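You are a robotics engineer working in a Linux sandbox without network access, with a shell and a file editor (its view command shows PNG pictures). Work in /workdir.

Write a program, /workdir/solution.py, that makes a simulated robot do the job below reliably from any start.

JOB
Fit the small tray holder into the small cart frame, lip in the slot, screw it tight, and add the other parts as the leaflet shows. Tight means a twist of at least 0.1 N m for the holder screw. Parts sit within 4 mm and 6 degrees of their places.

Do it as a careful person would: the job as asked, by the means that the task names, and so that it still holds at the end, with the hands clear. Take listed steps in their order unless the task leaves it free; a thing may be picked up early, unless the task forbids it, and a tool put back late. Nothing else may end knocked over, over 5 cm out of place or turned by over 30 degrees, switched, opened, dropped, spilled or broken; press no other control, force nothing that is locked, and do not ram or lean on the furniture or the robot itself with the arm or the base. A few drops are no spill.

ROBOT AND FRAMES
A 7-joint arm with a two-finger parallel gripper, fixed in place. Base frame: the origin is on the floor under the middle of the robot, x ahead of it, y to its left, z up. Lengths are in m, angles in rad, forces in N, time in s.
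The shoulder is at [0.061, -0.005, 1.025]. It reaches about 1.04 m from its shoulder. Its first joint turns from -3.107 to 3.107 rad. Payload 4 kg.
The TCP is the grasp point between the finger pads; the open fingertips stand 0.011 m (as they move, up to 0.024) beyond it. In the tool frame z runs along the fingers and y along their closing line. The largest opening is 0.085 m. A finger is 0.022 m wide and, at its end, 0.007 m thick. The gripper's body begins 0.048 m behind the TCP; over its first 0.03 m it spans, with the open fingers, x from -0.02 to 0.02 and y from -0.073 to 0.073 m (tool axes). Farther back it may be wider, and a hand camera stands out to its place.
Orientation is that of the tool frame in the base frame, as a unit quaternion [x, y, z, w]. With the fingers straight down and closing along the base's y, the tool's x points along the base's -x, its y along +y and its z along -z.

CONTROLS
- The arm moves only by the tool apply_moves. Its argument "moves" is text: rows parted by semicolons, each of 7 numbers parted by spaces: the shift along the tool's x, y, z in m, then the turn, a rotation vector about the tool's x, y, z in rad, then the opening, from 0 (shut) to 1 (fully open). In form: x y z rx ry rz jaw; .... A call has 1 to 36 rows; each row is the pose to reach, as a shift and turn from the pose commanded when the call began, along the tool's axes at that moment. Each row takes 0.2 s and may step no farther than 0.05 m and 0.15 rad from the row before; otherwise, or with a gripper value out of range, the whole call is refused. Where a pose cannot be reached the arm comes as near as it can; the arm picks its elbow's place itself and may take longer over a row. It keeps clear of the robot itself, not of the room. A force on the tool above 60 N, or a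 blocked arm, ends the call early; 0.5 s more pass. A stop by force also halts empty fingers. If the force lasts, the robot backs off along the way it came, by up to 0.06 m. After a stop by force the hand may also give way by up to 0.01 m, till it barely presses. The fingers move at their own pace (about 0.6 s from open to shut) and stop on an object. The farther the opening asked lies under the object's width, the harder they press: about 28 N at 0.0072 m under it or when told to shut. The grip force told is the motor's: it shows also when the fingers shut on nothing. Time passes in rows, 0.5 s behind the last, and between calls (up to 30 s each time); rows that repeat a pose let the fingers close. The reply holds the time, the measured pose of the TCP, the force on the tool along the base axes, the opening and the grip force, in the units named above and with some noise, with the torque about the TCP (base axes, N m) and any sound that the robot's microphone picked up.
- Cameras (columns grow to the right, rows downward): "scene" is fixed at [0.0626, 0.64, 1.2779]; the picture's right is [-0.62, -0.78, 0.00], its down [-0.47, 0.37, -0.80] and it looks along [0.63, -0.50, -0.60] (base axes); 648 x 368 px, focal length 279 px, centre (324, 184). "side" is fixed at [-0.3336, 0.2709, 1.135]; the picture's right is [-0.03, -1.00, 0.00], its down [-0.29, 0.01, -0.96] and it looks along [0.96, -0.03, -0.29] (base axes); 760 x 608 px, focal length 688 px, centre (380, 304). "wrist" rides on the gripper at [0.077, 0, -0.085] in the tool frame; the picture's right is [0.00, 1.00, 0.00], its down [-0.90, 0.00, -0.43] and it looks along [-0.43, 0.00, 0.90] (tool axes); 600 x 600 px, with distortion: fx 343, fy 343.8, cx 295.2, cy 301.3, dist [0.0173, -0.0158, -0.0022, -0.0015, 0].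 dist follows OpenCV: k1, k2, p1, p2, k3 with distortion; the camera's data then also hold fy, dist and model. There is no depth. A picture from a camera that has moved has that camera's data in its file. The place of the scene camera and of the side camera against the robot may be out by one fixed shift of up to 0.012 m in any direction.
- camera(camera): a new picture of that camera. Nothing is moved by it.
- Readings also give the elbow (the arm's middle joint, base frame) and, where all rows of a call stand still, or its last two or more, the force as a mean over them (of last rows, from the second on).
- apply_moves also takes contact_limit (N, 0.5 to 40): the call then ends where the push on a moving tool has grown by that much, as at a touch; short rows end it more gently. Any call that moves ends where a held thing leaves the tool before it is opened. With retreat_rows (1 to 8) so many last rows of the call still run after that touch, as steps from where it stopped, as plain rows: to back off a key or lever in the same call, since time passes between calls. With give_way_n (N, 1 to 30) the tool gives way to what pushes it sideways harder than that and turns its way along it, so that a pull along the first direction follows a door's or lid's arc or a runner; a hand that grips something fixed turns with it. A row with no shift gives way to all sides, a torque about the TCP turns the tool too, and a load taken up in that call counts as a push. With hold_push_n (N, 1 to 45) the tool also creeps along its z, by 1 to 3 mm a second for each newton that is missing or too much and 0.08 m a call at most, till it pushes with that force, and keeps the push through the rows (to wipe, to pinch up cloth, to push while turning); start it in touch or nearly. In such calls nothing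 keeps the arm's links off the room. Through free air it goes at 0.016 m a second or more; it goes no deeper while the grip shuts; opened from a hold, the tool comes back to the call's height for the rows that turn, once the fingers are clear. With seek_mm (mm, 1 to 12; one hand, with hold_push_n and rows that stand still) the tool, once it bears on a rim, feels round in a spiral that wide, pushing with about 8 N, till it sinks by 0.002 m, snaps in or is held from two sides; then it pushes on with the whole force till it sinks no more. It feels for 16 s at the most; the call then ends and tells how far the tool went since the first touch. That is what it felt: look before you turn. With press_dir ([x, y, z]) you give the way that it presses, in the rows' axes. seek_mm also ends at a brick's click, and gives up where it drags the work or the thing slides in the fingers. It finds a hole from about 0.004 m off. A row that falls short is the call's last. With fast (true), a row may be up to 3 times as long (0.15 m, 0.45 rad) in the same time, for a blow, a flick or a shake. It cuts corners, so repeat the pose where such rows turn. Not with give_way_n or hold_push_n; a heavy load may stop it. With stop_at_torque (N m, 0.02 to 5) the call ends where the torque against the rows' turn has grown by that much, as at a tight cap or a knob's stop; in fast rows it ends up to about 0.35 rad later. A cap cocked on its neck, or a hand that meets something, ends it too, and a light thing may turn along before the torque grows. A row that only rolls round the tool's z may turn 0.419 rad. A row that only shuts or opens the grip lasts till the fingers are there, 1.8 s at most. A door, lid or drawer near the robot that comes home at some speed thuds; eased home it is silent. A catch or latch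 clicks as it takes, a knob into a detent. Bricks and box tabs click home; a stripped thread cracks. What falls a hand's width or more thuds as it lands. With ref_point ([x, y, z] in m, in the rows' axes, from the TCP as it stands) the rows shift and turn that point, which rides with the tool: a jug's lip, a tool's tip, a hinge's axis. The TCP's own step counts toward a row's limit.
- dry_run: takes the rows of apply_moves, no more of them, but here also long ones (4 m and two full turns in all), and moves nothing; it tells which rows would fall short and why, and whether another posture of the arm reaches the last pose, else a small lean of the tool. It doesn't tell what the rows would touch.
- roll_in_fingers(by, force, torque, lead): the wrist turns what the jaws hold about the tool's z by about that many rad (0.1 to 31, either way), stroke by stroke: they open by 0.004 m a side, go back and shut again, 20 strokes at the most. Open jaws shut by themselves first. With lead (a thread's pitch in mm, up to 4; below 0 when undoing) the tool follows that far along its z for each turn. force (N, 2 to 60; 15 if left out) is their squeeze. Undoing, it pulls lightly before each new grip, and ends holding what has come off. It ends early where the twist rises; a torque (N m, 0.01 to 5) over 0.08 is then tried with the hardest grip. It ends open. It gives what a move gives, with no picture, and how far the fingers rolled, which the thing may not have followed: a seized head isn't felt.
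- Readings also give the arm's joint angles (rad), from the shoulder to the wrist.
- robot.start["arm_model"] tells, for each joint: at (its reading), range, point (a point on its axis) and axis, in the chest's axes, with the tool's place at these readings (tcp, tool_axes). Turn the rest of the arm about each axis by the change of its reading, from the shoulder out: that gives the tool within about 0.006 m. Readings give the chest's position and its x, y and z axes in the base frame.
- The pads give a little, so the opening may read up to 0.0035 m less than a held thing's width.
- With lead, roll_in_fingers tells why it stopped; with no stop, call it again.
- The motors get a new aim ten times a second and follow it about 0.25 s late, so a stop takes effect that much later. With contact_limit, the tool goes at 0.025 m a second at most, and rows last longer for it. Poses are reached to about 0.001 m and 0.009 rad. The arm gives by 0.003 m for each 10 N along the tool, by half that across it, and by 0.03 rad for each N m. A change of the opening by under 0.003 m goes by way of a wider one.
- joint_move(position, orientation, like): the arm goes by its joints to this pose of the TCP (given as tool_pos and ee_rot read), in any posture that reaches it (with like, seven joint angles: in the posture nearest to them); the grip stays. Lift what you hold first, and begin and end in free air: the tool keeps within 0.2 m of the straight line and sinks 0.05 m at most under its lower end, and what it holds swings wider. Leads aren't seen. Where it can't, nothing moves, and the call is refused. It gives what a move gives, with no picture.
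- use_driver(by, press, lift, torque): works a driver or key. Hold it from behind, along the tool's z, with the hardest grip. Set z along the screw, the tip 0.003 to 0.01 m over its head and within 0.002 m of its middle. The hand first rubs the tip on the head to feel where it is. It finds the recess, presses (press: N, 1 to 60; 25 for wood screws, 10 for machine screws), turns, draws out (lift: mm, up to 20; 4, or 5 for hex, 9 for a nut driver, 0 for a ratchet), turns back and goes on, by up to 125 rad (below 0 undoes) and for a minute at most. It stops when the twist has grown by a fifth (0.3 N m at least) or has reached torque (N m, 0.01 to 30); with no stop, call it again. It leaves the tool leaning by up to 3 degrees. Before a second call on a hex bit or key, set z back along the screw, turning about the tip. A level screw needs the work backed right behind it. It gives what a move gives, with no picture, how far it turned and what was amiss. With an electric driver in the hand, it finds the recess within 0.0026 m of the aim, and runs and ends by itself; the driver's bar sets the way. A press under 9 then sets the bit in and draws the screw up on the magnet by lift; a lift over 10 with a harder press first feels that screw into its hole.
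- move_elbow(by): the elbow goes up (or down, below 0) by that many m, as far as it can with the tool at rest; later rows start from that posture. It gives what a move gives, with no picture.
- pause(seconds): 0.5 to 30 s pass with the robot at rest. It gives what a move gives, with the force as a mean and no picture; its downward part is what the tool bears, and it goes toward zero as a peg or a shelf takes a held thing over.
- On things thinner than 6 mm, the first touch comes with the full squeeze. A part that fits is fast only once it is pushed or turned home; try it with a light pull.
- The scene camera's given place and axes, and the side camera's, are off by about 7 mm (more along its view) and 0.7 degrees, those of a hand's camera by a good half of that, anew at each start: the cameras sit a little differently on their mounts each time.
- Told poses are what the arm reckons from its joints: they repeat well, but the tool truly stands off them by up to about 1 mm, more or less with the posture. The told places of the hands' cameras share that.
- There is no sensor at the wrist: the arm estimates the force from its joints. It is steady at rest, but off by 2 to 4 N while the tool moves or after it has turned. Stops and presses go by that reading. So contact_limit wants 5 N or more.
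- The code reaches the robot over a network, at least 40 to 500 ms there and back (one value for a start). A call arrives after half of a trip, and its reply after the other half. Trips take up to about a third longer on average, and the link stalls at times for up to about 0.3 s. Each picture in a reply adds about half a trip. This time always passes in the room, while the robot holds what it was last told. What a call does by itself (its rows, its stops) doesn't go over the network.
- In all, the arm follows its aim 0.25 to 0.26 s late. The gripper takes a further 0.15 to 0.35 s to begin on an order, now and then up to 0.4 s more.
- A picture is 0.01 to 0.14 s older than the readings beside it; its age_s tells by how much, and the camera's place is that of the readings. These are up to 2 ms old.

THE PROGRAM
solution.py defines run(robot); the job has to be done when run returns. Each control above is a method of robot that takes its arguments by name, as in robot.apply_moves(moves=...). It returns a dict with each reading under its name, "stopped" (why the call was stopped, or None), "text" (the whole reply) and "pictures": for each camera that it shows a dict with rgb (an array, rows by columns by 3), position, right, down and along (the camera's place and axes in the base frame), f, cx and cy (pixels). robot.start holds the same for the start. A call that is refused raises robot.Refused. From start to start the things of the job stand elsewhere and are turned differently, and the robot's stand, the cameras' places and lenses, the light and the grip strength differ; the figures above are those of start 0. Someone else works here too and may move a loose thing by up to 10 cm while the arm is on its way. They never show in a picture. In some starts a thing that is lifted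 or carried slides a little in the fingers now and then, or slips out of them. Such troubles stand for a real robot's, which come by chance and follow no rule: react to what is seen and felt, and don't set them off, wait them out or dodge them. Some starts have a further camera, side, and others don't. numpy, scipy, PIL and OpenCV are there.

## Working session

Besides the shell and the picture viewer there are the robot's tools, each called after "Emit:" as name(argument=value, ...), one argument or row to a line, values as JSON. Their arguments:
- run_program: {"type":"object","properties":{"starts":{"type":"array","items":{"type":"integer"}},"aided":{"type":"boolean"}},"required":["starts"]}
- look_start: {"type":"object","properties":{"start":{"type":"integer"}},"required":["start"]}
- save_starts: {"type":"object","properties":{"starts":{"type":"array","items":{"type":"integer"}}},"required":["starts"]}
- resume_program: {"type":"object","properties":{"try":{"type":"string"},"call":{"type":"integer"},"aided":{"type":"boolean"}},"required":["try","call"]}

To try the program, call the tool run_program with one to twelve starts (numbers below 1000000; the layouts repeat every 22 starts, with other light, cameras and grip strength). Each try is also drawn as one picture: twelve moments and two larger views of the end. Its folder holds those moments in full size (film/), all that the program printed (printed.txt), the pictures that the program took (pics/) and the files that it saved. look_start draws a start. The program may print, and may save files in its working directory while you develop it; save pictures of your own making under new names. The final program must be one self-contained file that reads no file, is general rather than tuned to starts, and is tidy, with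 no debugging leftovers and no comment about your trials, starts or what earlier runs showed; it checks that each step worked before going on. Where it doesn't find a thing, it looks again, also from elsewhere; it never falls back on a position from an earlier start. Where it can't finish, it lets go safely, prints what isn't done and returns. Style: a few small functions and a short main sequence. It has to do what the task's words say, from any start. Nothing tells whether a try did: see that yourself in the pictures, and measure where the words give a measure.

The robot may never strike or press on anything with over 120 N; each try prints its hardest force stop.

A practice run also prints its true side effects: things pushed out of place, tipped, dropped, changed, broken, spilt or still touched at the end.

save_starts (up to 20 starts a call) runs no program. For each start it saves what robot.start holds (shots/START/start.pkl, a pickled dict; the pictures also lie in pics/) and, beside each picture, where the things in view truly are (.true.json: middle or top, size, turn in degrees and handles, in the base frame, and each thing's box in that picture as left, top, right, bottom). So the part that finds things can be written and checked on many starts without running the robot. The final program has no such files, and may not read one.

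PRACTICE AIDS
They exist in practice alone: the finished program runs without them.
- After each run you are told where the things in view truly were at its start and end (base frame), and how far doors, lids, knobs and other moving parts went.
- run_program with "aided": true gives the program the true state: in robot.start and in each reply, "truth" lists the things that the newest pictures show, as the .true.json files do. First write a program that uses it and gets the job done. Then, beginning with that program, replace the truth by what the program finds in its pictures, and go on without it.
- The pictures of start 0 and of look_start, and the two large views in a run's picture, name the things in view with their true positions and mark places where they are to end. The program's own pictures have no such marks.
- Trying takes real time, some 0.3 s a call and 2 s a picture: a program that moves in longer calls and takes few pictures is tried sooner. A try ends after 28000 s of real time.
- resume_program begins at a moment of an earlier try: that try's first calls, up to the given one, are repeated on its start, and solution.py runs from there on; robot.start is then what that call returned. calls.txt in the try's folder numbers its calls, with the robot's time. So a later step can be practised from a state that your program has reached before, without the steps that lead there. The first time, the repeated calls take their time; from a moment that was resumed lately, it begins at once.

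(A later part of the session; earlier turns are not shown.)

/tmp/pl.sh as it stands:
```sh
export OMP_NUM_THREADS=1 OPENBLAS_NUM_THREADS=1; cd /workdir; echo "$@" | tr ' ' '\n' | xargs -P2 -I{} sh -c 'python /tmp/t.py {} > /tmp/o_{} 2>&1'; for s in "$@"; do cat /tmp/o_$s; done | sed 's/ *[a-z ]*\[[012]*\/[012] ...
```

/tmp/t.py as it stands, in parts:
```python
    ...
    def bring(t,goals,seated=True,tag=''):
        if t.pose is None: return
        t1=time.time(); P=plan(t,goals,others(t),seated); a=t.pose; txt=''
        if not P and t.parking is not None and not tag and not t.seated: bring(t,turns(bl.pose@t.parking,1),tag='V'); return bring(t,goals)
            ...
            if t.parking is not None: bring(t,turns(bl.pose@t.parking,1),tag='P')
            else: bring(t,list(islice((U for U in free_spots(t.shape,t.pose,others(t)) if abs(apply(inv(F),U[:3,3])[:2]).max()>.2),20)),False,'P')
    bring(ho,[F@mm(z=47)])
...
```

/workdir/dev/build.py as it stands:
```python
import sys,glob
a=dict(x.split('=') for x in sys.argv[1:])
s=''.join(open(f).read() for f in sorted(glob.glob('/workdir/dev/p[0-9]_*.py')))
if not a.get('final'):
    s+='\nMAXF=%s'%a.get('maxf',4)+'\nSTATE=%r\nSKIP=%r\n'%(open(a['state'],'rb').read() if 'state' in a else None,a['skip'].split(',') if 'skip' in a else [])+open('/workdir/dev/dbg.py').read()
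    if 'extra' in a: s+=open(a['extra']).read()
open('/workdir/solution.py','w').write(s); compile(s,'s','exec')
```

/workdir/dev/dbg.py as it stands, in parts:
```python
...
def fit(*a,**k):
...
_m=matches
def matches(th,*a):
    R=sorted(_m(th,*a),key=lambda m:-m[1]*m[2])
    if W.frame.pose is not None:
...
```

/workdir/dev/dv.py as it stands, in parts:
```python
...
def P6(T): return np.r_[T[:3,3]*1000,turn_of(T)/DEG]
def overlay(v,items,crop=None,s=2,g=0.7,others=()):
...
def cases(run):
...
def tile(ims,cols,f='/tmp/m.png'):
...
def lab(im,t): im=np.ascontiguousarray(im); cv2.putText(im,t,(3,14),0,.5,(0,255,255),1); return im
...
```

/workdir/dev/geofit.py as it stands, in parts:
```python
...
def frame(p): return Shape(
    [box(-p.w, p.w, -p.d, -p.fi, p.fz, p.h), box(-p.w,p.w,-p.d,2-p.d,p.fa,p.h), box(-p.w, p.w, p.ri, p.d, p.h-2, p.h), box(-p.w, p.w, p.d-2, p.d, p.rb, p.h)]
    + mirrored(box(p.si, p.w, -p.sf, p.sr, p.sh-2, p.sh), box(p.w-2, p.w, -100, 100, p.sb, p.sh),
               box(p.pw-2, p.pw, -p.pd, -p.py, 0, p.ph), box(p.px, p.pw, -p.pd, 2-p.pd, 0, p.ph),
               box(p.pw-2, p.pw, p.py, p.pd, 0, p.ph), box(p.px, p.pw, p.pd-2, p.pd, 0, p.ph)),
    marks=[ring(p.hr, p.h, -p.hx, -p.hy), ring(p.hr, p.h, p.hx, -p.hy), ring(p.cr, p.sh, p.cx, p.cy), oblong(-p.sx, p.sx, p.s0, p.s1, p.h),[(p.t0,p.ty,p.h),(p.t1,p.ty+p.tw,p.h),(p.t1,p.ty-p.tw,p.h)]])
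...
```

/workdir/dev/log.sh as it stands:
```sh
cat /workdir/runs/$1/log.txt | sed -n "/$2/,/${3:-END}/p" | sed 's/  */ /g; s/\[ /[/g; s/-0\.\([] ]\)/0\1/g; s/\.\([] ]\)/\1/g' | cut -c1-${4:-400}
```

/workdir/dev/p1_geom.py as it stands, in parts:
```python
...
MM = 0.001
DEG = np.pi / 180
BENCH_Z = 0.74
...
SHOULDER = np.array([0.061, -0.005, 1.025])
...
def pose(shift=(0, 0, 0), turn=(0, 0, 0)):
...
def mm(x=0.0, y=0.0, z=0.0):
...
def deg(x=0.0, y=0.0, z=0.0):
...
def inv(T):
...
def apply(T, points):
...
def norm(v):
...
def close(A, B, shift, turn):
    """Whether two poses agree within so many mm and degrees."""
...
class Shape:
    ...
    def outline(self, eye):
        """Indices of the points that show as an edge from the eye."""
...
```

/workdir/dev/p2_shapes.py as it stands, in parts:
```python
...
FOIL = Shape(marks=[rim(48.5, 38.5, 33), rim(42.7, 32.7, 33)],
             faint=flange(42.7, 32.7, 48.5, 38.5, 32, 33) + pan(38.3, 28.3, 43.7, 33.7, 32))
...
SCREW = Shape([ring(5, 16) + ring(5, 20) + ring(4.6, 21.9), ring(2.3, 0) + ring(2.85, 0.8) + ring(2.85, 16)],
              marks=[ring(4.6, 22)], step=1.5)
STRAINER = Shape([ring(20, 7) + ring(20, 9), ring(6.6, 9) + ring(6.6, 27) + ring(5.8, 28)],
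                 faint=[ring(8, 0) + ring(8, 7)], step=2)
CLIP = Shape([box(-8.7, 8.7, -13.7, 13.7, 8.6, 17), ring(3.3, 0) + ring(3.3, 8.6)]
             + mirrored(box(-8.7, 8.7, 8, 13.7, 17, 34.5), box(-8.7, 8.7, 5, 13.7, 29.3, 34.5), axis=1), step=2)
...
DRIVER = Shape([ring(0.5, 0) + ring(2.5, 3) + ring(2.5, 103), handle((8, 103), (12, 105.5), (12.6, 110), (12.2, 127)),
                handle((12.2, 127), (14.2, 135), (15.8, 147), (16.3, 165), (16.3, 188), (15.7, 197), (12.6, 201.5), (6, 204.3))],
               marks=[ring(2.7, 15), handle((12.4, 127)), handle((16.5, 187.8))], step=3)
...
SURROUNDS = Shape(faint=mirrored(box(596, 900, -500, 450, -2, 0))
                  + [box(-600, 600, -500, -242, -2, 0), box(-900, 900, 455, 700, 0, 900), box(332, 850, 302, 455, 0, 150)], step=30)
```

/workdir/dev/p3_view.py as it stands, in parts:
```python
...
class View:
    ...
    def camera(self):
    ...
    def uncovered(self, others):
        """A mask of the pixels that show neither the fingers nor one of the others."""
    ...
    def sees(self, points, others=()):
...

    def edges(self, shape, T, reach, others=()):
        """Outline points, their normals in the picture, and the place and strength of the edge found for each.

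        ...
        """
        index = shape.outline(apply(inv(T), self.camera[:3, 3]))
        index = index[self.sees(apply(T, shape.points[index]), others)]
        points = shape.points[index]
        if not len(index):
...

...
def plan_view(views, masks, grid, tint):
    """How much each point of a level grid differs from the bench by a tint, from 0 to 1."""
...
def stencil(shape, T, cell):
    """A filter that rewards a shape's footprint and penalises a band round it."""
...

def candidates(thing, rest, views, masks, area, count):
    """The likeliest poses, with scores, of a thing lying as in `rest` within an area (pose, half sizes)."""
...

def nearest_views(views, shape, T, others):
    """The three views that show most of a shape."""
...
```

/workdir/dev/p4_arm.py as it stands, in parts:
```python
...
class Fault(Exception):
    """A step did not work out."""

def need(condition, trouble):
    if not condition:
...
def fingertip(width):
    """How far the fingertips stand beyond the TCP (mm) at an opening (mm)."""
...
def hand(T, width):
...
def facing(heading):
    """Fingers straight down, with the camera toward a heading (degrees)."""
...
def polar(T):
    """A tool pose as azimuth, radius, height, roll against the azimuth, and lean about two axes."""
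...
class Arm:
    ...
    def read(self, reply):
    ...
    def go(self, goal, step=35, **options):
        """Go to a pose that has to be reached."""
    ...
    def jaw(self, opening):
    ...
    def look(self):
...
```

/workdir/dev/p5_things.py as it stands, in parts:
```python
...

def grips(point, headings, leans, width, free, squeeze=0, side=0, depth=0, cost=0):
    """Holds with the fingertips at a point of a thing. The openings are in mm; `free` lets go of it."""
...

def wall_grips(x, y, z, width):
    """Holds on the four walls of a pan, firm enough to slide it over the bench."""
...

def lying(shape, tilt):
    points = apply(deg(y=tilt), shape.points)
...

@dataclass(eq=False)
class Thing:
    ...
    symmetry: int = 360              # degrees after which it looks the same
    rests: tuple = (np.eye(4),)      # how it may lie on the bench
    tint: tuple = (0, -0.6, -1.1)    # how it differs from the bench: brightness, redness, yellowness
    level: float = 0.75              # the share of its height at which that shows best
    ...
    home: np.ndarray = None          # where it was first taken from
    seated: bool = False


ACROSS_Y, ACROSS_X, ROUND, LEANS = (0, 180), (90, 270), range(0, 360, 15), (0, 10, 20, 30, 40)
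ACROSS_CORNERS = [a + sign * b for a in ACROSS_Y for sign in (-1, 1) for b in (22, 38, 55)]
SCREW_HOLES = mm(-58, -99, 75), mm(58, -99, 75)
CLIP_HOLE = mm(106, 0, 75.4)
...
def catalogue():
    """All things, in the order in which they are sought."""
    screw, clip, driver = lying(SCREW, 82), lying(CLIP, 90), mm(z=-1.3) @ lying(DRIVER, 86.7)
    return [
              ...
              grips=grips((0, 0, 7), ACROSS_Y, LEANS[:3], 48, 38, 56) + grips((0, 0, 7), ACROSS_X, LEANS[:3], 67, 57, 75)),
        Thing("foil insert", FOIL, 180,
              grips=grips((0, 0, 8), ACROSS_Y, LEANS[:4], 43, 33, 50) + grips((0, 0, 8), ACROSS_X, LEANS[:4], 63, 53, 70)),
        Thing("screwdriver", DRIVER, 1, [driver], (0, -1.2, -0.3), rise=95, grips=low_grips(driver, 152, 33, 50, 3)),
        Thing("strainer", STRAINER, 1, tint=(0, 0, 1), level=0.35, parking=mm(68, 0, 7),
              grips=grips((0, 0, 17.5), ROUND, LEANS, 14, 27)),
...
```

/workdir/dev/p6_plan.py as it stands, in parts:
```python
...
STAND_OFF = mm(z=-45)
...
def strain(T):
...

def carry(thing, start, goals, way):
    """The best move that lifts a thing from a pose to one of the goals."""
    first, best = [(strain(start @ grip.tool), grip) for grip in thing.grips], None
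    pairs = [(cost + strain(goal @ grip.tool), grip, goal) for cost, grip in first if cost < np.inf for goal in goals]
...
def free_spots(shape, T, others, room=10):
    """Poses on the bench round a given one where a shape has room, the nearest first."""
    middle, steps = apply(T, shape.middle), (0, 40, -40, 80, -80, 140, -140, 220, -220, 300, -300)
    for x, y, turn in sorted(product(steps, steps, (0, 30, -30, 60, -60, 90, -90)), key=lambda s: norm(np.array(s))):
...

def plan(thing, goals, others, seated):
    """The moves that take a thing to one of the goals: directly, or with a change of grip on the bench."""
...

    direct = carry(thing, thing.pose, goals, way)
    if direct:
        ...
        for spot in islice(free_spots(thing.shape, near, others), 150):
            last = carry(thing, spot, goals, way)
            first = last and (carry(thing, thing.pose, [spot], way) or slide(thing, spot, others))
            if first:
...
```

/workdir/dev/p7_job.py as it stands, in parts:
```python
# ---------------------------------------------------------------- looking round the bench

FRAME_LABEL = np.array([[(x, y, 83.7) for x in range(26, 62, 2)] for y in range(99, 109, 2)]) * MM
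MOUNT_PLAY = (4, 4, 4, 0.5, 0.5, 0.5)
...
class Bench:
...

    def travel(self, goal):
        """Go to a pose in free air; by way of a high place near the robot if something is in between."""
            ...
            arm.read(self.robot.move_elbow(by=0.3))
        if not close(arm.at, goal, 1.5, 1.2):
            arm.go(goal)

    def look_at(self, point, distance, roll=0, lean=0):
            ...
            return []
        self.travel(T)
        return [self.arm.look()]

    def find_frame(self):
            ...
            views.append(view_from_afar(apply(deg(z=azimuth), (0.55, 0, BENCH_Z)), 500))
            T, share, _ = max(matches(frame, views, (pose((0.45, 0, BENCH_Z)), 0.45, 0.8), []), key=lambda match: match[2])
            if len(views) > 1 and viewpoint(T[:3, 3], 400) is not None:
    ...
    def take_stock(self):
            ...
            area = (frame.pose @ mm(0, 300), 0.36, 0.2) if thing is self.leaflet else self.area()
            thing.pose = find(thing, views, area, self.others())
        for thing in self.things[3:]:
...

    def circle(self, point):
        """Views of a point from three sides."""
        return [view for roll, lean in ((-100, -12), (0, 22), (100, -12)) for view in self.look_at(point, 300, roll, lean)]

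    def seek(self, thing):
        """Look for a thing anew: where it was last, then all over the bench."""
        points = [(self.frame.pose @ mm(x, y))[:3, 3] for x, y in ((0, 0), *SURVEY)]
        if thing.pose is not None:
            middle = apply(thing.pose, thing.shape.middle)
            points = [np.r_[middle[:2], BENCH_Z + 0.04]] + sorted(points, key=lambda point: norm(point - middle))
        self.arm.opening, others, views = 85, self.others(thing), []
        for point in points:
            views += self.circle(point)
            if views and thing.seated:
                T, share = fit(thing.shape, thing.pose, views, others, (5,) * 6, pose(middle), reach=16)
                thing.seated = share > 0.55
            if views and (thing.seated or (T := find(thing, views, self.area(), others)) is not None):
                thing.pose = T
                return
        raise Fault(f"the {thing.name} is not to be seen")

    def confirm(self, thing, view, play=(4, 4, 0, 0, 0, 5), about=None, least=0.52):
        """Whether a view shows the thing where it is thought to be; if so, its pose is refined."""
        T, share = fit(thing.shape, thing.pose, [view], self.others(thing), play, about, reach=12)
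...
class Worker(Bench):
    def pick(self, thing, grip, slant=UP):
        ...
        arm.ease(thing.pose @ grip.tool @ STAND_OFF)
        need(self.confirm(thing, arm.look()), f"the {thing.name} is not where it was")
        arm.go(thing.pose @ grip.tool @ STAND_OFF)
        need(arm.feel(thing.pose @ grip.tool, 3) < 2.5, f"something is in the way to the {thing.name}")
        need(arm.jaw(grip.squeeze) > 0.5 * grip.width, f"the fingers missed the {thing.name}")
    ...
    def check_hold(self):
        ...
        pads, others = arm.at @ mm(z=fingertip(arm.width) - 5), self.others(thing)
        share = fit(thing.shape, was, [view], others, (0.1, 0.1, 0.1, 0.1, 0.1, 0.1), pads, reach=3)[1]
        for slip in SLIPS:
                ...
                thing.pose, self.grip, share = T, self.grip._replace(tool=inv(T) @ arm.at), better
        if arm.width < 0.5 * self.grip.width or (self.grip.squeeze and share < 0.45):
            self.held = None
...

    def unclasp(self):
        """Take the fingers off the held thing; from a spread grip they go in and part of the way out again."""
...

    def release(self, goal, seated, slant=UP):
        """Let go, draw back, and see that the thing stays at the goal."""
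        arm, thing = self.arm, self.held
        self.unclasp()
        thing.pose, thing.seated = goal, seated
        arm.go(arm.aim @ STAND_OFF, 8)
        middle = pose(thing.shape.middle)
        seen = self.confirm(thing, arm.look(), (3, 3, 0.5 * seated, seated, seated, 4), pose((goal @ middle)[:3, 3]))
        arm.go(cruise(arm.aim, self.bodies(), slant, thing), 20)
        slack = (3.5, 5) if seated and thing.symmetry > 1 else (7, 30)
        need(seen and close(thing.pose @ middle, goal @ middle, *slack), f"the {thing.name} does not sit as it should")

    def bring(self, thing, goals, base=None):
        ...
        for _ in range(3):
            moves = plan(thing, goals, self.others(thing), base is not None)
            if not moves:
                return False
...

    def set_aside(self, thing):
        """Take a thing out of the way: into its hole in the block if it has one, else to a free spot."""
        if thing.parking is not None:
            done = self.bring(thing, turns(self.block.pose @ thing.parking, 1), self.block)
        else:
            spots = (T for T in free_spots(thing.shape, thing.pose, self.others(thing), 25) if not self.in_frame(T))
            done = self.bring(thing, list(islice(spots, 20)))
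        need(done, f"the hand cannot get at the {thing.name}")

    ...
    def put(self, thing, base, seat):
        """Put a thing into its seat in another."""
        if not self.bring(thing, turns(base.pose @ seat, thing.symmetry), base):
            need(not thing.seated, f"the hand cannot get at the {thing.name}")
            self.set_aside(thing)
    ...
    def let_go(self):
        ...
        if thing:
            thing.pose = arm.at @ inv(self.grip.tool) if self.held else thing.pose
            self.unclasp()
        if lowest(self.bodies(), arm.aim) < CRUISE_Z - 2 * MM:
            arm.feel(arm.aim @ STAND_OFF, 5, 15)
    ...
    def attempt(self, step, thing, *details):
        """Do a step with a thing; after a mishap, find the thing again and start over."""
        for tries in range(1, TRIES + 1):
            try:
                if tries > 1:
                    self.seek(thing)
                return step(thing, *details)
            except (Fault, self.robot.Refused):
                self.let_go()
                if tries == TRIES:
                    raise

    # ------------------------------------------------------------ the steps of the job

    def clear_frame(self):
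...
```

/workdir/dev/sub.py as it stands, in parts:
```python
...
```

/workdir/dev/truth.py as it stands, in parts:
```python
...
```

View /tmp/m.png

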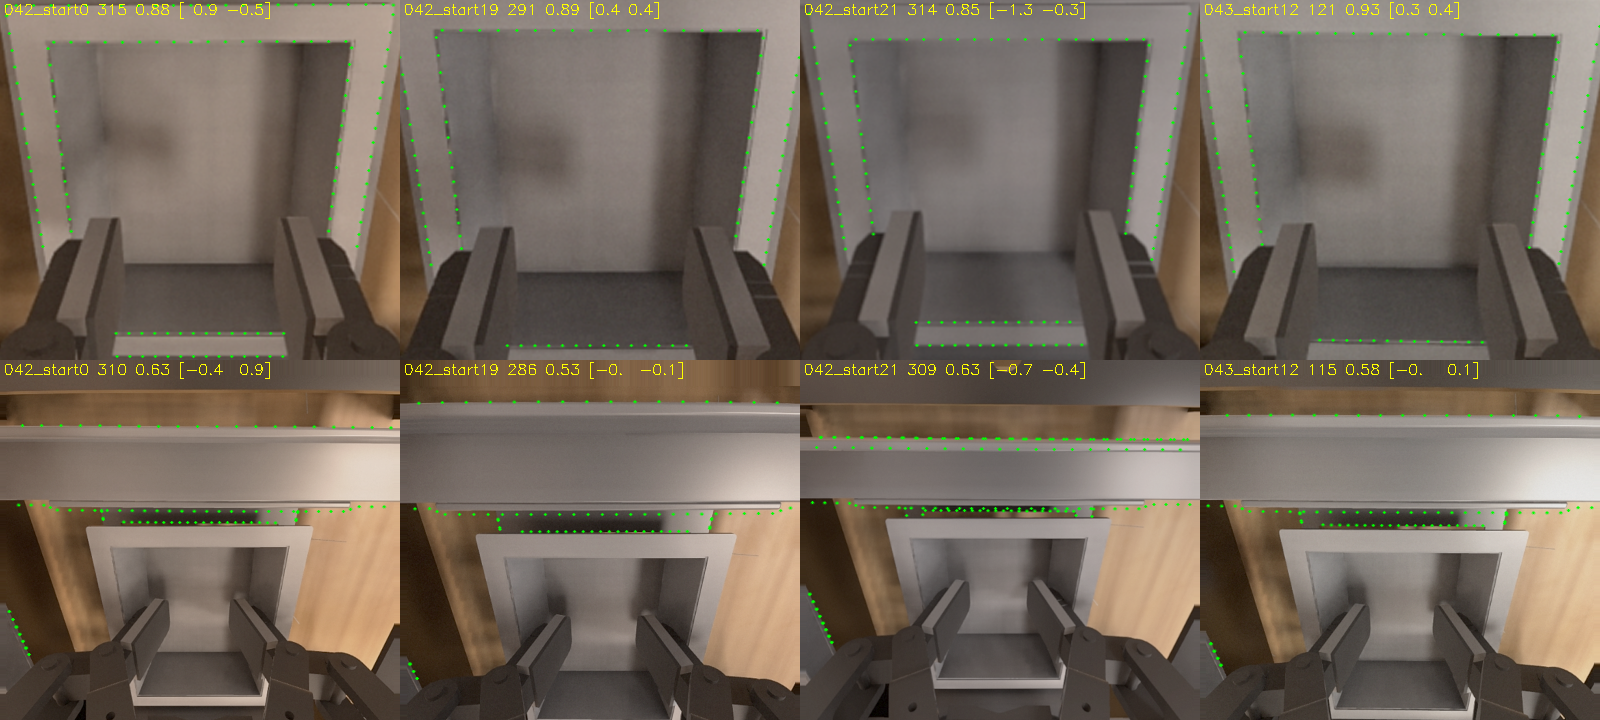

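```bash
cd /workdir && sh dev/log.sh 042_start10 "F \[" END 210 | grep -v move_elbow | head -60; sh dev/log.sh 042_start2 "F \[" END 200 | head -14
```

```text
 F [480.2 44.6 740 0 0 -90 ] M [2.6 -0.7 4.1 0.4 0.3 -0.2]
== clear the frame @39 t=74 cpu=23
 @39 pick second screw [-44.6 9.1 0 ] y1 t0.0 roll/lean [49 0 0] w 10.6
 @42 confirm second screw 0.87 moved [-0.5 -0.4 0 0 0 0 ] [-45.1 8.7 0 ] y1 t0.0 TRUE d[1.7 -0.9 0 ] t0
 @46 confirm second screw 0.82 moved [0 -0.5 0 0 0 0 ] [-45.1 8.1 0 ] y1 t0.0 TRUE d[1.6 -0.3 0 ] t1
 w 10.4 f 24.9
 @48 place [-347.3 99.9 4 ] y-30 t0.0 roll/lean [-7 0 0]
 @50 hold second screw w10.4 ['0.76', '0.85', '0.67', '0.60', '0.80'] [0 0 0 0 0 0] TRUE d[1.7 -1.5 0.3] t1
 @52 hold second screw w10.4 ['0.87', '0.90', '0.66', '0.76', '0.82'] [0 0.1 0 0 0 0 ] TRUE d[1.7 -1.3 -0.2] t1
 @52 confirm block 1.00 moved [-0.3 -0.2 0 0 0 0 ] [-275.6 99.7 0 ] y0 t0.0 
 release at [-347.7 99.5 4.7] y-30 t0.3
 @57 confirm second screw 0.88 moved [0.1 -0.3 -0.1 0.1 0 0.2] [-347.6 99.4 3.9] y-30 t0.1 TRUE d[1.2 -0.7 0.1] t0
== fit the holder @58 t=132 cpu=24
 @58 pick tray holder [-291.2 -69.5 0 ] y5 t0.0 roll/lean [56 0 0] w 26
 @61 confirm tray holder 0.73 moved [0.8 -1.1 0 0 0 0.2] [-290.3 -70.5 0 ] y5 t0.0 TRUE d[0.6 -0.3 0.4] t0
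 @65 confirm tray holder 0.84 moved [-0.2 -0.2 0 0 0 -0.1] [-290.4 -70.7 0 ] y5 t0.0 TRUE d[0.7 -0.1 0.4] t0
 w 26.0 f 24.7
 @67 place [0 0 47] y0 t0.0 roll/lean [85 0 0]
 @69 hold tray holder w26.0 ['0.49', '0.77', '0.75', '0.40', '0.39'] [0.2 0.3 -0.6 0.4 0 0.1] USED [-0.3 0.9 -1.4 1.4 0.6 0.1] TRUE d[1.1 -0.1 0.2] t1
 @71 hold tray holder w26.0 ['0.81', '0.79', '0.80', '0.37', '0.41'] [0 0.2 -0.1 0.1 -0.1 -0.1] TRUE d[0.9 0.1 0.3] t0
 @71 confirm frame 0.75 moved [0.1 -0.9 0 0 0 0 ] [0 0 0] y-0 t0.0 
 @73 apply_moves [-0.2 92.7 109.6] [-1.7, -0.1, -3.3] 0.026 {'stopped': 'stopped in row 10: the force on the tool changed by as much '}
 @74 apply_moves [-0.1 92.5 109.4] [-0.6, -1.4, -3.2] 0.026 {'stopped': 'stopped in row 4: the force on the tool changed by as much a'}
 release at [-0.2 1.2 50.8] y0 t0.7
 @77 confirm tray holder 0.82 moved [0.1 1.6 -0.2 0.6 0.1 0.1] [0.1 1.6 46.8] y0 t0.6 TRUE d[1.3 -0.1 0.6] t0
== put in the first screw @78 t=167 cpu=25
 @78 pick first screw [-48.3 -151.5 0 ] y1 t0.0 roll/lean [-20 0 0] w 10.6
 @81 confirm first screw 0.90 moved [-0.1 0.7 0 0 0 0.5] [-48.4 -150.8 0 ] y1 t0.0 TRUE d[1 -1.5 0 ] t0
 @85 confirm first screw 0.00 moved [0 0 0 0 0 0] [-48.4 -150.8 0 ] y1 t0.0 TRUE d[1 -1.5 0 ] t4
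 w 10.9 f 25.1
 @87 place [-58 -99 75] y30 t0.0 roll/lean [11 0 0]
 @89 hold first screw w10.9 ['0.50', '0.53', '0.55', '0.59', '0.79'] [-0.2 0 0 0 0 0 ] USED [-1.2 -6 -0.7 -15.3 -0.3 0.5] TRUE d[0.1 1.6 1.3] t3
 @91 hold first screw w10.4 ['0.62', '0.75', '0.67', '0.70', '0.87'] [0 -0.2 0.1 0 0 0 ] USED [0.2 -4.5 0.2 -11 0 0.3] TRUE d[-0.6 3.1 1.3] t16
 @91 confirm frame 0.81 moved [-0.2 0.6 0 0 0 0 ] [0 0 0] y-0 t0.0 
 @95 apply_moves [-53.4 -103.2 126.2] [-0.5, -3.5, 4.5] 0.0104 {'stopped': 'stopped in row 8: the force on the tool changed by as much a', 'out of reach, approached as far as the arm can': 'row 8 (row 8: joint 
 @96 apply_moves [-53.4 -102.2 126.1] [1.2, 0.7, -1.0] 0.0104 {'stopped': 'stopped in row 3: the force on the tool changed by as much a'}
 @97 apply_moves [-48 -101.2 120.1] [0.0, 0.2, 1.6] 0.0104 {'out of reach, approached as far as the arm can': 'row 3 (row 3: joint 4 at its end (1 is at the shoulder); short by 0.0 m and 0.0 rad)', 'the tool we
 release at [-53 -95.8 80.2] y30 t0.9
 @102 confirm first screw 0.61 moved [2.7 0.3 -0.1 -0.1 0.2 0.2] [-55.8 -97.4 74.9] y30 t0.2 TRUE d[0.6 7.3 5.1] t80
 @103 pick first screw [-55.8 -97.4 74.9] y30 t0.2 roll/lean [-3 0 0] w 10.6
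 @107 confirm first screw 0.45 moved [-1.4 -1.9 0 0 0 -0.1] [-55.8 -97.4 74.9] y30 t0.2 TRUE d[0.6 7.3 5.1] t80
 @107 FAULT the first screw is not where it was
 w 21.6 f 0.1
 @116 FAULT a pose is out of reach
 @116 SEEK first screw [-55.8 -97.4 74.9] y30 t0.2
 @128 FAULT a pose is out of reach
 @128 SEEK first screw [-55.8 -97.4 74.9] y30 t0.2
 @141 FAULT a pose is out of reach
 @141 SEEK first screw [-55.8 -97.4 74.9] y30 t0.2
 @153 FAULT a pose is out of reach
 @153 SEEK first screw [-55.8 -97.4 74.9] y30 t0.2
Stopped: a pose is out of reach Not done: put in the first screw, put in the second screw, tighten the screws, put the screwdriver back, hang in the cup, lay in the foil insert, lay on the drip tray, put in the
 @158 FAULT a pose is out of reach
END calls 158 cpu 27 ['@107 the first screw is not where it was', '@116 a pose is out of reach', '@128 a pose is out of reach', '@141 a pose is out of reach', '@153 a pose is out of reach', '@158 a pose is out 
 F [591 157.2 740 0 0 -45 ] M [0.2 3.4 -6.6 -0.3 0.1 0.1]
== clear the frame @38 t=66 cpu=23
 @38 pick strainer [51.5 39.1 0 ] y1 t0.0 roll/lean [-29 0 10] w 14
 @41 confirm strainer 0.89 moved [0 -0.5 0 0 0 1.9] [51.5 38.6 0 ] y3 t0.0 TRUE d[0.2 0.2 0 ] t0
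 @45 confirm strainer 0.89 moved [0.4 0 0 0 0 0.1] [51.9 38.5 0 ] y3 t0.0 TRUE d[-0.1 0.2 0 ] t0
 w 14.1 f 39.2
 @47 place [-207.5 100.3 7 ] y60 t0.0 roll/lean [5 0 10]
 @49 hold strainer w14.1 ['0.77', '0.96', '0.96', '0.97', '0.95'] [-0.2 -0.2 0.1 0 0 0 ] USED [-0.5 -0.6 0.1 -0.1 0.3 -0.6] TRUE d[0.1 0.2 0.3] t0
 @51 hold strainer w14.1 ['0.96', '0.96', '0.98', '0.97', '0.95'] [-0.1 0.1 0 0 0 0 ] TRUE d[-0.3 0.7 0.3] t1
 @51 confirm block 1.00 moved [0.2 -0.8 0 0 0 -0.1] [-275.3 99.5 0 ] y-0 t0.0 
 release at [-206.8 99.5 7.1] y60 t0.1
 @56 confirm strainer 1.00 moved [0.1 -0.2 -0.1 0.2 0 -1.9] [-207.1 99.4 6.9] y58 t0.2 TRUE d[0 0.1 0.1] t0
 @57 pick grease cup [-43.6 -55.5 0 ] y4 t0.0 roll/lean [35 0 0] w 9
 @60 confirm grease cup 0.80 moved [0.4 -0.4 0 0 0 0 ] [-43.1 -55.9 0 ] y4 t0.0 TRUE d[0.1 -0.1 0 ] t0
```

```bash
cd /workdir && cat > /tmp/a.py <<'E'
exec(open('/workdir/dev/dv.py').read())
ims=[]
for r,ns in (('042_start10',(50,89,91,102)),('042_start0',(68,110,112,117))):
    for c in cases(r):
      if c.n in ns and 'screw' in c.name:
        v=c.view()
        ims.append(lab(overlay(v,[(c.shape,c.T)],crop=(330,330),s=4,others=c.others),'%s %d'%(r,c.n)))
tile(ims,4)
E
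python /tmp/a.py
```

```text
(no output)
```

View /tmp/m.png

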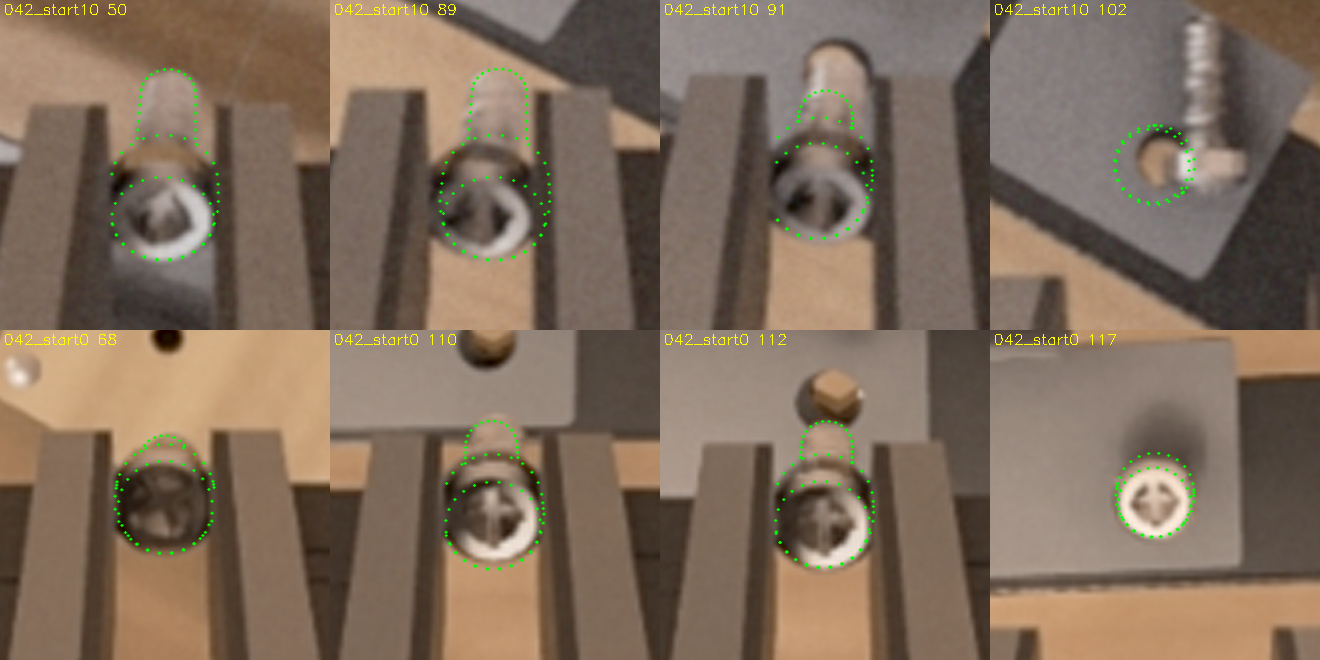

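```bash
cd /workdir && cat > /tmp/e.py <<'E'
exec(open('/workdir/dev/sub.py').read())
cut('p7_','    def unclasp(self):','    def release(','')
sub('p7_','''        self.unclasp()
        thing.pose, thing.seated = goal, seated
''','''        arm.jaw(self.grip.free)
        thing.pose, thing.seated, self.held = goal, seated, None
''')
sub('p7_','''            thing.pose = arm.at @ inv(self.grip.tool) if self.held else thing.pose
            self.unclasp()
''','''            thing.pose, self.held = arm.at @ inv(self.grip.tool) if self.held else thing.pose, None
            arm.jaw(self.grip.free)
''')
# foil
cut('p5_','        Thing("foil insert"','        Thing("screwdriver"','''        Thing("foil insert", FOIL, 180, drags=wall_grips(45.3, 35.3, 25, 6),
              grips=[grip for a in LEANS[:4] for grip in grips((0, 0, 26.5 + a / 6), ACROSS_Y, [a], 77, 85, 72)]),
''')
# visible outline
sub('p3_','''    def edges(self, shape, T, reach, others=()):''','''    def outline(self, shape, T, others):
        """Indices of a shape's points that show as an edge in the picture."""
        index = shape.outline(apply(inv(T), self.camera[:3, 3]))
        return index[self.sees(apply(T, shape.points[index]), others)]

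    def edges(self, shape, T, reach, others=()):''')
sub('p3_','''        index = shape.outline(apply(inv(T), self.camera[:3, 3]))
        index = index[self.sees(apply(T, shape.points[index]), others)]
        points''','''        index = self.outline(shape, T, others)
        points''')
cut('p7_','    def confirm(self','\n\n# ------','''    def confirm(self, thing, view, play=(4, 4, 0, 0, 0, 5), about=None):
        """False if a view shows that the thing is not where it is thought to be; else its pose is refined."""
        others = self.others(thing)
        if len(view.outline(thing.shape, thing.pose, others)) < 20:
            return True
        T, share = fit(thing.shape, thing.pose, [view], others, play, about, reach=12)
        if share > 0.52:
            thing.pose = T
        return share > 0.52
''')
sub('p7_','''        self.confirm(thing, arm.look())
        self.held, self.grip = thing, grip._replace(tool=inv(thing.pose) @ arm.at)
''','''        offset = (inv(thing.pose @ grip.tool) @ arm.at)[:3, 3] * [1, 0, 1]
        self.held, self.grip = thing, grip._replace(tool=grip.tool @ pose(offset))
''')
cut('p7_','        share = fit(thing.shape, was, [view], others, (0.1','        if arm.width < 0.5','''        play, share, support = (thing.shape.radius * 20, 0.5, 3, 1, 6, 3), 0, 0
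        for slip in SLIPS:
            T, part = fit(thing.shape, pads @ slip @ inv(pads) @ was, [view], others, play, pads)
            count = part * len(view.outline(thing.shape, T, others))
            if slip is SLIPS[0] or (part > max(0.7, share + 0.15) and count > 1.2 * support):
                thing.pose, share, support = T if part > 0.6 else was, part, count
        self.grip = self.grip._replace(tool=inv(thing.pose) @ arm.at)
''')
sub('p7_','''        seen = self.confirm(thing, arm.look(), (3, 3, 0.5 * seated, seated, seated, 4), pose((goal @ middle)[:3, 3]))
''','''        seen = self.confirm(thing, arm.look())
''')
sub('p7_','''slack = (3.5, 5) if seated and thing.symmetry > 1 else (7, 30)''','''slack = (3.5, 5 if thing.symmetry > 1 else 30) if seated else (8, 30)''')
cut('p7_','        for tries in range(1, TRIES + 1):','\n    # ------------------------------------------------------------ the steps','''        for tries in range(1, TRIES + 1):
            try:
                return step(thing, *details)
            except (Fault, self.robot.Refused):
                self.let_go()
                if tries == TRIES:
                    raise
            self.seek(thing)
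''')
E
python /tmp/e.py; grep -n "@10[89]\|@11[0-6]" runs/042_start10/log.txt | cut -c1-330
cat > /tmp/b.py <<'E'
exec(open('/workdir/dev/dv.py').read())
def world(run):
    c=pickle.load(open('runs/%s/cases.pkl'%run,'rb'))[-1]; C=catalogue()
    for t,T in zip(C,c['poses']): t.pose=T
    return C
for r,nm in (('043_start8','grease cup'),('043_start12','hose clip')):
    C=world(r); F=C[0].pose; print(r,P6(F),'shoulder',apply(inv(F),SHOULDER)*1000)
    for t in C[1:]: print('  ',t.name,P6(inv(F)@t.pose).round())
E
python /tmp/b.py
```

```text
57:    @113 move_elbow [-35.1 -89.5 243.9] [-1.0, -0.7, 0.0] 0.0851 {'out of reach, approached as far as the arm can': 'row 1'}
58:  @116 FAULT a pose is out of reach
59:  @116 SEEK first screw [-55.8 -97.4  74.9] y30 t0.2
78:END calls 158 cpu 27 ['@107 the first screw is not where it was', '@116 a pose is out of reach', '@128 a pose is out of reach', '@141 a pose is out of reach', '@153 a pose is out of reach', '@158 a pose is out of reach']
043_start8 [377.62 368.31 740.     0.     0.   -44.96] shoulder [  39.77 -487.88  285.  ]
   block [-274.  100.    0.    0.    0.   -0.]
   leaflet [ -5. 216.   0.   0.   0.  -6.]
   tray holder [-254. -108.    0.    0.    0.  115.]
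   drip tray [311.  40.   0.   0.   0. 162.]
   grease cup [ -5. -50.   0.   0.   0.  15.]
   foil insert [ 240. -143.    0.    0.    0.   73.]
   screwdriver [-473.  100.    5.   59.   72.  -62.]
   strainer [-416.  174.    0.    0.    0.    3.]
   hose clip [-251.  150.    9.  -72.   67.   72.]
   first screw [-303.  101.    4.    0.    0.   30.]
   second screw [-346.  100.    4.    0.    0.  -30.]
043_start12 [ 528.87 -105.81  740.      0.      0.    -89.87] shoulder [-101.83 -467.64  285.  ]
   block [-274.  100.    0.    0.    0.   -0.]
   leaflet [-10. 237.   0.   0.   0.   3.]
   tray holder [ 1.  1. 48. -0. -0.  0.]
   drip tray [ 0.  1. 66.  0.  0.  0.]
   grease cup [ 2.  3. 23. -0. -2.  0.]
   foil insert [-0.  1. 22. -0.  1.  0.]
   screwdriver [-510.  128.    5.   47.   77.  -50.]
   strainer [  0.   1.  61.   0.   0. -90.]
   hose clip [ 10. 135.   0.   0.   0. 169.]
   first screw [-302.  100.    4.    0.    0.  120.]
   second screw [-335.  226.    0.    0.    0.    1.]
```

```bash
cd /workdir && cat >> dev/dv.py <<'E'
def world(run,k=-1):
    c=pickle.load(open('/workdir/runs/%s/cases.pkl'%run,'rb'))[k]; C=catalogue()
    for t,T in zip(C,c['poses']): t.pose=T
    return C
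def oth(C,t): return [(u.shape,u.pose) for u in C if u is not t and u.pose is not None]+[(SURROUNDS,C[0].pose)]
def hits(bodies,path,C,t,m=1.5): return [u.name[-6:] for u in C if u is not t and u.pose is not None and collides(bodies,path,[(u.shape,u.pose)],m)]
E
cat > /tmp/b.py <<'E'
exec(open('/workdir/dev/dv.py').read())
C=world('043_start12'); t=C[9]; F=C[0].pose
for i,g in enumerate(t.grips[:18]):
    T=t.pose@g.tool
    if strain(T)<1e9: print(i,(polar(T)[3:]/DEG).round(),access(t,t.pose,g,oth(C,t),False).cost,hits(hand(np.eye(4),g.free),[T@STAND_OFF,T],C,t),[round(access(t,G,g,oth(C,t),True).cost,0) for G in turns(F@CLIP_HOLE,180)])
C=world('043_start8'); t=C[5]; F=C[0].pose
for i,g in enumerate([*t.grips,*t.drags]):
    T=t.pose@g.tool
    c=access(t,t.pose,g,oth(C,t),False,False).cost
    if c<1e9: print(i,g.width,round(c),access(t,t.pose,g,oth(C,t),False).cost,end='; ')
print(len(list(islice(free_spots(t.shape,t.pose,oth(C,t)),150))),[P6(inv(F)@T).round() for T in islice(free_spots(t.shape,t.pose,oth(C,t)),4)])
print([P6(inv(F)@T).round()[[0,1,5]] for T in islice(free_spots(t.shape,t.pose,oth(C,t),25),24)])
E
python /tmp/b.py
```

```text
12 [ -1.  -0. -10.] inf ['frame'] [inf, inf]
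13 [-1. -0. -0.] inf ['frame'] [inf, inf]
14 [-1.  0. 10.] inf ['frame', 'holder'] [inf, inf]
15 [-1.  0. 20.] inf ['frame', 'holder'] [inf, inf]
10 67 60 inf; 11 67 10 inf; 12 67 40 inf; 17 67 53 inf; 62 9 60 inf; 65 9 47 inf; 69 9 57 inf; 73 9 67 inf; 74 9 3 inf; 75 9 4 inf; 76 9 13 inf; 77 9 13 inf; 78 9 14 inf; 79 9 14 inf; 80 9 63 inf; 81 9 23 inf; 82 9 24 inf; 83 9 25 inf; 85 9 48 inf; 87 9 35 inf; 91 9 45 inf; 8 [array([-5.,  6.,  0.,  0.,  0., 15.]), array([-5.,  6.,  0.,  0.,  0., 45.]), array([ -5.,   6.,   0.,   0.,   0., -15.]), array([-5.,  6.,  0.,  0.,  0., 75.])]
[]
```

```bash
cd /workdir && cat > /tmp/e.py <<'E'
exec(open('/workdir/dev/sub.py').read())
# --- things
cut('p5_','def grips(','def wall_grips','''def grips(point, headings, leans, width, free, squeeze=0, depth=0, cost=0):
    """Holds with the fingertips at a point of a thing, or a depth past it. The openings are in mm; `free` lets go."""
    return [Grip(mm(*point) @ facing(heading) @ deg(y=lean) @ mm(z=depth - fingertip(width)), width, free, squeeze, cost)
            for heading in headings for lean in sorted({*leans, *(-a for a in leans)})]


def variants(holds):
    """The holds, shifted and leaned a little, for tight corners."""
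    return [grip._replace(tool=grip.tool @ tip @ deg(y=lean) @ mm(shift) @ inv(tip), cost=grip.cost + 2 * abs(shift))
            for grip in holds for tip in [mm(z=fingertip(grip.width))] for shift, lean in product((0, -6, 6), (0, 5))]


''')
cut('p5_','def lying(','@dataclass','''def lying(shape, tilt, spin=0):
    """A tilted shape, with its middle over the origin and its lowest point at that level."""
    R = deg(y=tilt) @ deg(z=spin)
    points = apply(R, shape.points)
    return pose(-np.r_[(points.min(0) + points.max(0))[:2] / 2, points[:, 2].min()]) @ R


''')
sub('p5_','''    rests: tuple = (np.eye(4),)      # how it may lie on the bench
''','''    rests: tuple = (np.eye(4),)      # how it may have been laid on the bench
    falls: tuple = ()                # how else it may lie after a fall
''')
cut('p5_','    screw, clip, driver = lying','    return [\n        Thing("frame"','''    screw, driver = lying(SCREW, 82), mm(z=-1.3) @ lying(DRIVER, 86.7)
    clip, clip_on_edge = lying(CLIP, 90), lying(CLIP, 90, 90)
''')
cut('p5_','        Thing("strainer"',None,'''        Thing("strainer", STRAINER, 1, falls=(lying(STRAINER, 126.7), lying(STRAINER, 180)), tint=(0, 0, 1), level=0.35,
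              parking=mm(68, 0, 7),
              grips=grips((0, 0, 17.5), ROUND, LEANS, 14, 27) + grips((0, 0, 8), ACROSS_Y, range(70, 181, 10), 40, 52, depth=4)),
        Thing("hose clip", CLIP, 180, (np.eye(4), clip), (clip_on_edge, lying(CLIP, 180)), (0, 0.7, -0.3), parking=mm(18, 0, 5.4),
              grips=grips((0, 0, 23), ACROSS_X, LEANS, 17.4, 29) + grips((0, 0, 23), ACROSS_Y, (*LEANS, 150, 180), 27.4, 39)
              + grips((0, 0, 25), ACROSS_CORNERS, LEANS, 31, 40, cost=30)
              + low_grips(clip, 24, 27.4, 39) + low_grips(clip_on_edge, 24, 17.4, 29, 5)),
        *(Thing(name, SCREW, 1, falls=(screw, lying(SCREW, 180)), level=0.85, least=0.23, drop=2, parking=mm(x, 0, 4),
                grips=grips((0, 0, 17.5), ROUND, LEANS, 10.6, 22) + low_grips(screw, 19.5, 10.6, 22)
                + grips((0, 0, 13), ACROSS_Y, (150, 180), 5.7, 18))
          for name, x in (("first screw", -28), ("second screw", -72)))]


''')
sub('p5_','[driver], (0, -1.2, -0.3)','[driver], tint=(0, -1.2, -0.3)')
# --- view
cut('p3_','def candidates(','def nearest_views','''def candidates(thing, rest, views, masks, area):
    """The likeliest spots, with scores, for a thing lying as in `rest` within an area (pose, half sizes)."""
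    middle, half_x, half_y = area
    cell = np.clip(thing.shape.radius / 20, 1.5 * MM, 4 * MM)
    x, y = np.meshgrid(np.arange(-half_x, half_x, cell), np.arange(-half_y, half_y, cell))
    level = thing.level * apply(rest, thing.shape.points)[:, 2].max()
    plan = plan_view(views, masks, apply(middle, np.dstack([x, y, np.full_like(x, level)])), thing.tint)
    headings = [deg(z=a) for a in range(0, thing.period(rest), 6 if cell > 2 * MM else 15)]
    scores = np.array([cv2.filter2D(plan, -1, stencil(thing.shape, T @ rest, cell), borderType=cv2.BORDER_CONSTANT) for T in headings])
    best, heading = scores.max(0), scores.argmax(0)
    for _ in range(5):
        at = np.unravel_index(best.argmax(), best.shape)
        yield middle @ pose((x[at], y[at], 0)) @ headings[heading[at]], best[at]
        best[np.hypot(x - x[at], y - y[at]) < 12 * MM] = -1


''')
cut('p3_','def matches(',None,'''def matches(thing, rests, views, area, others):
    """Poses within an area that look like a thing, each with its share of outline confirmed and its score."""
    masks = [view.uncovered(others) for view in views]
    for rest in rests:
        for spot, score in candidates(thing, rest, views, masks, area):
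            near = nearest_views(views, thing.shape, spot @ rest, others)
            for turn in range(0, thing.period(rest), 90):
                yield *fit(thing.shape, spot @ deg(z=turn) @ rest, near, others, about=spot), score


def find(thing, rests, views, area, others):
    """The pose of the best match for a thing, or None."""
    T, share, score = max(matches(thing, rests, views, area, others), key=lambda match: match[1] ** 2 * match[2])
    return T if share > 0.5 and share * score > thing.least else None
''')
sub('p5_','''    seated: bool = False
''','''    seated: bool = False

    def period(self, rest):
        """After how many degrees round the vertical it looks the same, lying so."""
        return self.symmetry if abs(rest[2, 2]) > 0.95 else 360
''')
sub('p7_','max(matches(frame, views,','max(matches(frame, frame.rests, views,')
sub('p7_','find(thing, views, area, self.others())','find(thing, thing.rests, views, area, self.others())')
# --- plan
sub('p6_','''def carry(thing, start, goals, way):
    """The best move that lifts a thing from a pose to one of the goals."""
    first, best = [(strain(start @ grip.tool), grip) for grip in thing.grips], None''','''def carry(holds, start, goals, way):
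    """The best move that lifts a thing, by one of the holds, from a pose to one of the goals."""
    first, best = [(strain(start @ grip.tool) + 2 * grip.cost, grip) for grip in holds], None''')
sub('p6_','direct = carry(thing, thing.pose, goals, way)','direct = carry(holds, thing.pose, goals, way)')
sub('p6_','carry(thing, spot, goals, way)','carry(thing.grips, spot, goals, way)')
sub('p6_','carry(thing, thing.pose, [spot], way)','carry(holds, thing.pose, [spot], way)')
sub('p6_','def plan(thing, goals, others, seated):','def plan(thing, holds, goals, others, seated):')
sub('p6_','(0, 40, -40, 80, -80, 140, -140, 220, -220, 300, -300)','[k * (37 + 2 * abs(k)) for k in range(-8, 9)]')
sub('p7_','''            moves = plan(thing, goals, self.others(thing), base is not None)
''','''            task = goals, self.others(thing), base is not None
            moves = plan(thing, thing.grips, *task) or plan(thing, variants(thing.grips), *task)
''')
sub('p7_','self.others(thing), 25) if','self.others(thing), 18) if')
# --- job
sub('p7_','''    def travel(self, goal):''','''    def travel(self, goal, exactly=True):''')
sub('p7_','''        if not close(arm.at, goal, 1.5, 1.2):
            arm.go(goal)''','''        if exactly and not close(arm.at, goal, 1.5, 1.2):
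            arm.go(goal)''')
sub('p7_','''        self.travel(T)
''','''        self.travel(T, exactly=False)
''')
cut('p7_','    def circle(','    def confirm(','''    def circle(self, point):
        """Views of a point from three sides, from near by where there is room."""
        return [view for roll, lean in ((-100, -12), (0, 22), (100, -12))
                for view in self.look_at(point, 300, roll, lean)]

    def seek(self, thing):
        """Look for a thing anew: where it was last, then all over the bench."""
        points = [(self.frame.pose @ mm(x, y))[:3, 3] for x, y in ((0, 0), *SURVEY)]
        if thing.pose is not None:
            middle = apply(thing.pose, thing.shape.middle)
            points = [np.r_[middle[:2], BENCH_Z + 0.04]] + sorted(points, key=lambda point: norm(point - middle))
        self.arm.opening, others, views = 85, self.others(thing), []
        for point in points:
            views += self.circle(point)
            if views and thing.seated:
                T, share = fit(thing.shape, thing.pose, views, others, reach=16)
                thing.seated = share > 0.65
            if views and (thing.seated or (T := find(thing, [*thing.rests, *thing.falls], views, self.area(), others)) is not None):
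                thing.pose = T
                return
        raise Fault(f"the {thing.name} is not to be seen")

''')
sub('p7_','''        """Put a thing into its seat in another."""
''','''        """Put a thing into its seat in another."""
        self.turn_up(thing)
''')
sub('p7_','''        if thing.parking is not None:
            done =''','''        self.turn_up(thing)
        if thing.parking is not None:
            done =''')
sub('p7_','''    def set_aside(self, thing):''','''    def clear_spots(self, thing, T):
        """Free spots for a thing near a pose, outside the frame."""
        return list(islice((U for U in free_spots(thing.shape, T, self.others(thing), 18) if not self.in_frame(U)), 60))

    def turn_up(self, thing):
        """Tilt a thing that lies face down until it tips over by itself, and see how it comes to rest."""
        for face_down, tilt in ((-0.9, 120), (-0.3, 25)):
            if thing.pose[2, 2] < face_down:
                x, y, _ = apply(thing.pose, thing.shape.middle)
                goals = [T for heading in (0, 180) for T in self.clear_spots(
                    thing, pose((x, y, BENCH_Z + 3 * MM)) @ deg(z=heading) @ lying(thing.shape, tilt))]
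                with suppress(Astray):
                    need(self.bring(thing, goals), f"the {thing.name} cannot be turned up")
                self.seek(thing)

    def set_aside(self, thing):''')
cut('p7_','            spots = (T for T in free_spots','        need(done','''            done = self.bring(thing, self.clear_spots(thing, thing.pose))
''')
sub('p7_','''        need(seen and close(thing.pose @ middle, goal @ middle, *slack), f"the {thing.name} does not sit as it should")
''','''        if not (seen and close(thing.pose @ middle, goal @ middle, *slack)):
            raise Astray(f"the {thing.name} does not sit as it should")
''')
sub('p4_','''def need(''','''class Astray(Fault):
    """A thing did not stay as it was put."""


def need(''')
sub('/workdir/dev/dbg.py','key=lambda m:-m[1]*m[2]','key=lambda m:-m[1]**2*m[2]')
sub('/tmp/t.py','P=plan(t,goals,others(t),seated)','P=plan(t,t.grips,goals,others(t),seated) or plan(t,variants(t.grips),goals,others(t),seated)')
sub('/tmp/t.py','free_spots(t.shape,t.pose,others(t)) if abs(apply(inv(F),U[:3,3])[:2]).max()>.2),20)','free_spots(t.shape,t.pose,others(t),18) if abs(apply(inv(F),U[:3,3])[:2]).max()>.12),60)')
E
python /tmp/e.py; cp /tmp/t.py dev/offplan.py; time sh /tmp/pl.sh 0 1 2 3 4 5 6 7 8 9 10 11 12 13 14 15 16 17 18 19 20 21
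```

```text
0: screwP [20/20 c55] ainerP . . . . . nsert [10/10 c65] . . . 4s
1: screwP [25/25 c115] 7s clipP . . screw [20/20 c57] . c1][42/45 c90] c90] . . . . . . 13s
2: ainerP . e cupP [S0/0 c18] . . screw [30/30 c104] . c1][32/55 c91] c91] . . nsert [S10/10 c20][20/20 c82] . . clipV [0/0 c15][32/58 c91] . 32s
3: screwP [40/40 c97] clipP [20/20 c115] . . . c1][60/27 c89] c89] . . . tray [S0/0 c1] . . . 7s
4: clipP [0/0 c75] . screw [30/30 c78] . c2][42/45 c91] c91] . e cup [0/0 c2] . nsert [10/10 c63] . . . 5s
5: screwP . screwP . older [S0/0 c4][8/8 c36] . . c1][60/27 c89] c89] . e cup [20/20 c97] . . . clip [0/0 c100] 6s
6: e cupP [S0/0 c0] . . . . c2][60/27 c90] c90] . . . tray [S0/0 c1] . . clip [0/0 c60] 7s
7: screwP [30/30 c76] clipP [35/35 c170] 8s ainerP . . . . c1][42/45 c95] c95] . . nsert [30/30 c100] tray [S20/20 c42] . . . 15s
8: screwP . screwP [20/20 c57] e cupP [S10/10 c50] . . . . . . . . clip [15/15 c74][32/58 c136] 7s
9: screwP [30/30 c62] clipP . . . screw [20/20 c91] c91] c91] . nsert [10/10 c62] . . . 7s
10: screwP . . . . c88] c88] . . . . clip [20/20 c156] 5s
11: screwP . ainerP [30/30 c75] . . . c90] c90] . . tray [S0/0 c0] . . . 5s
12: screwP . e cupP . . . . c0][32/55 c90] c90] . . nsert [10/10 c63] . . clipV . . 11s
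13: screwP . . . . c89] c89] . . tray [S0/0 c0] . . . 5s
14: ainerP . . . . c88] c88] . . . . . 5s
15: clipP . older [S0/0 c3] . . . c90] c90] . . . . . 4s
16: screwP [40/40 c81] older [8/8 c20] . . . . . . 2s
17: e cupP [S20/20 c55] . . . . c88] c88] . nsert [10/10 c65] . . . 6s
18: screwP [20/20 c58] ainerP . . . . c1][32/55 c90] c90] . . . . . clip [20/20 c157] 7s
19: ainerP . . . . c1][32/55 c91] c91] . . nsert [S20/20 c41][20/20 c82] tray [S30/30 c60] . . clipV [32/58 c104] . 25s
20: screwP [30/30 c76] ainerP . . . . c0][32/55 c90] c90] . e cup [S0/0 c0] . . . . . 8s
21: ainerP . . . . c1][32/55 c91] c91] . . . . . . 4s
real	1m45.404s
user	3m19.244s
sys	0m0.976s
```

```bash
cd /workdir && python dev/build.py maxf=4
```

```text
(no output)
```

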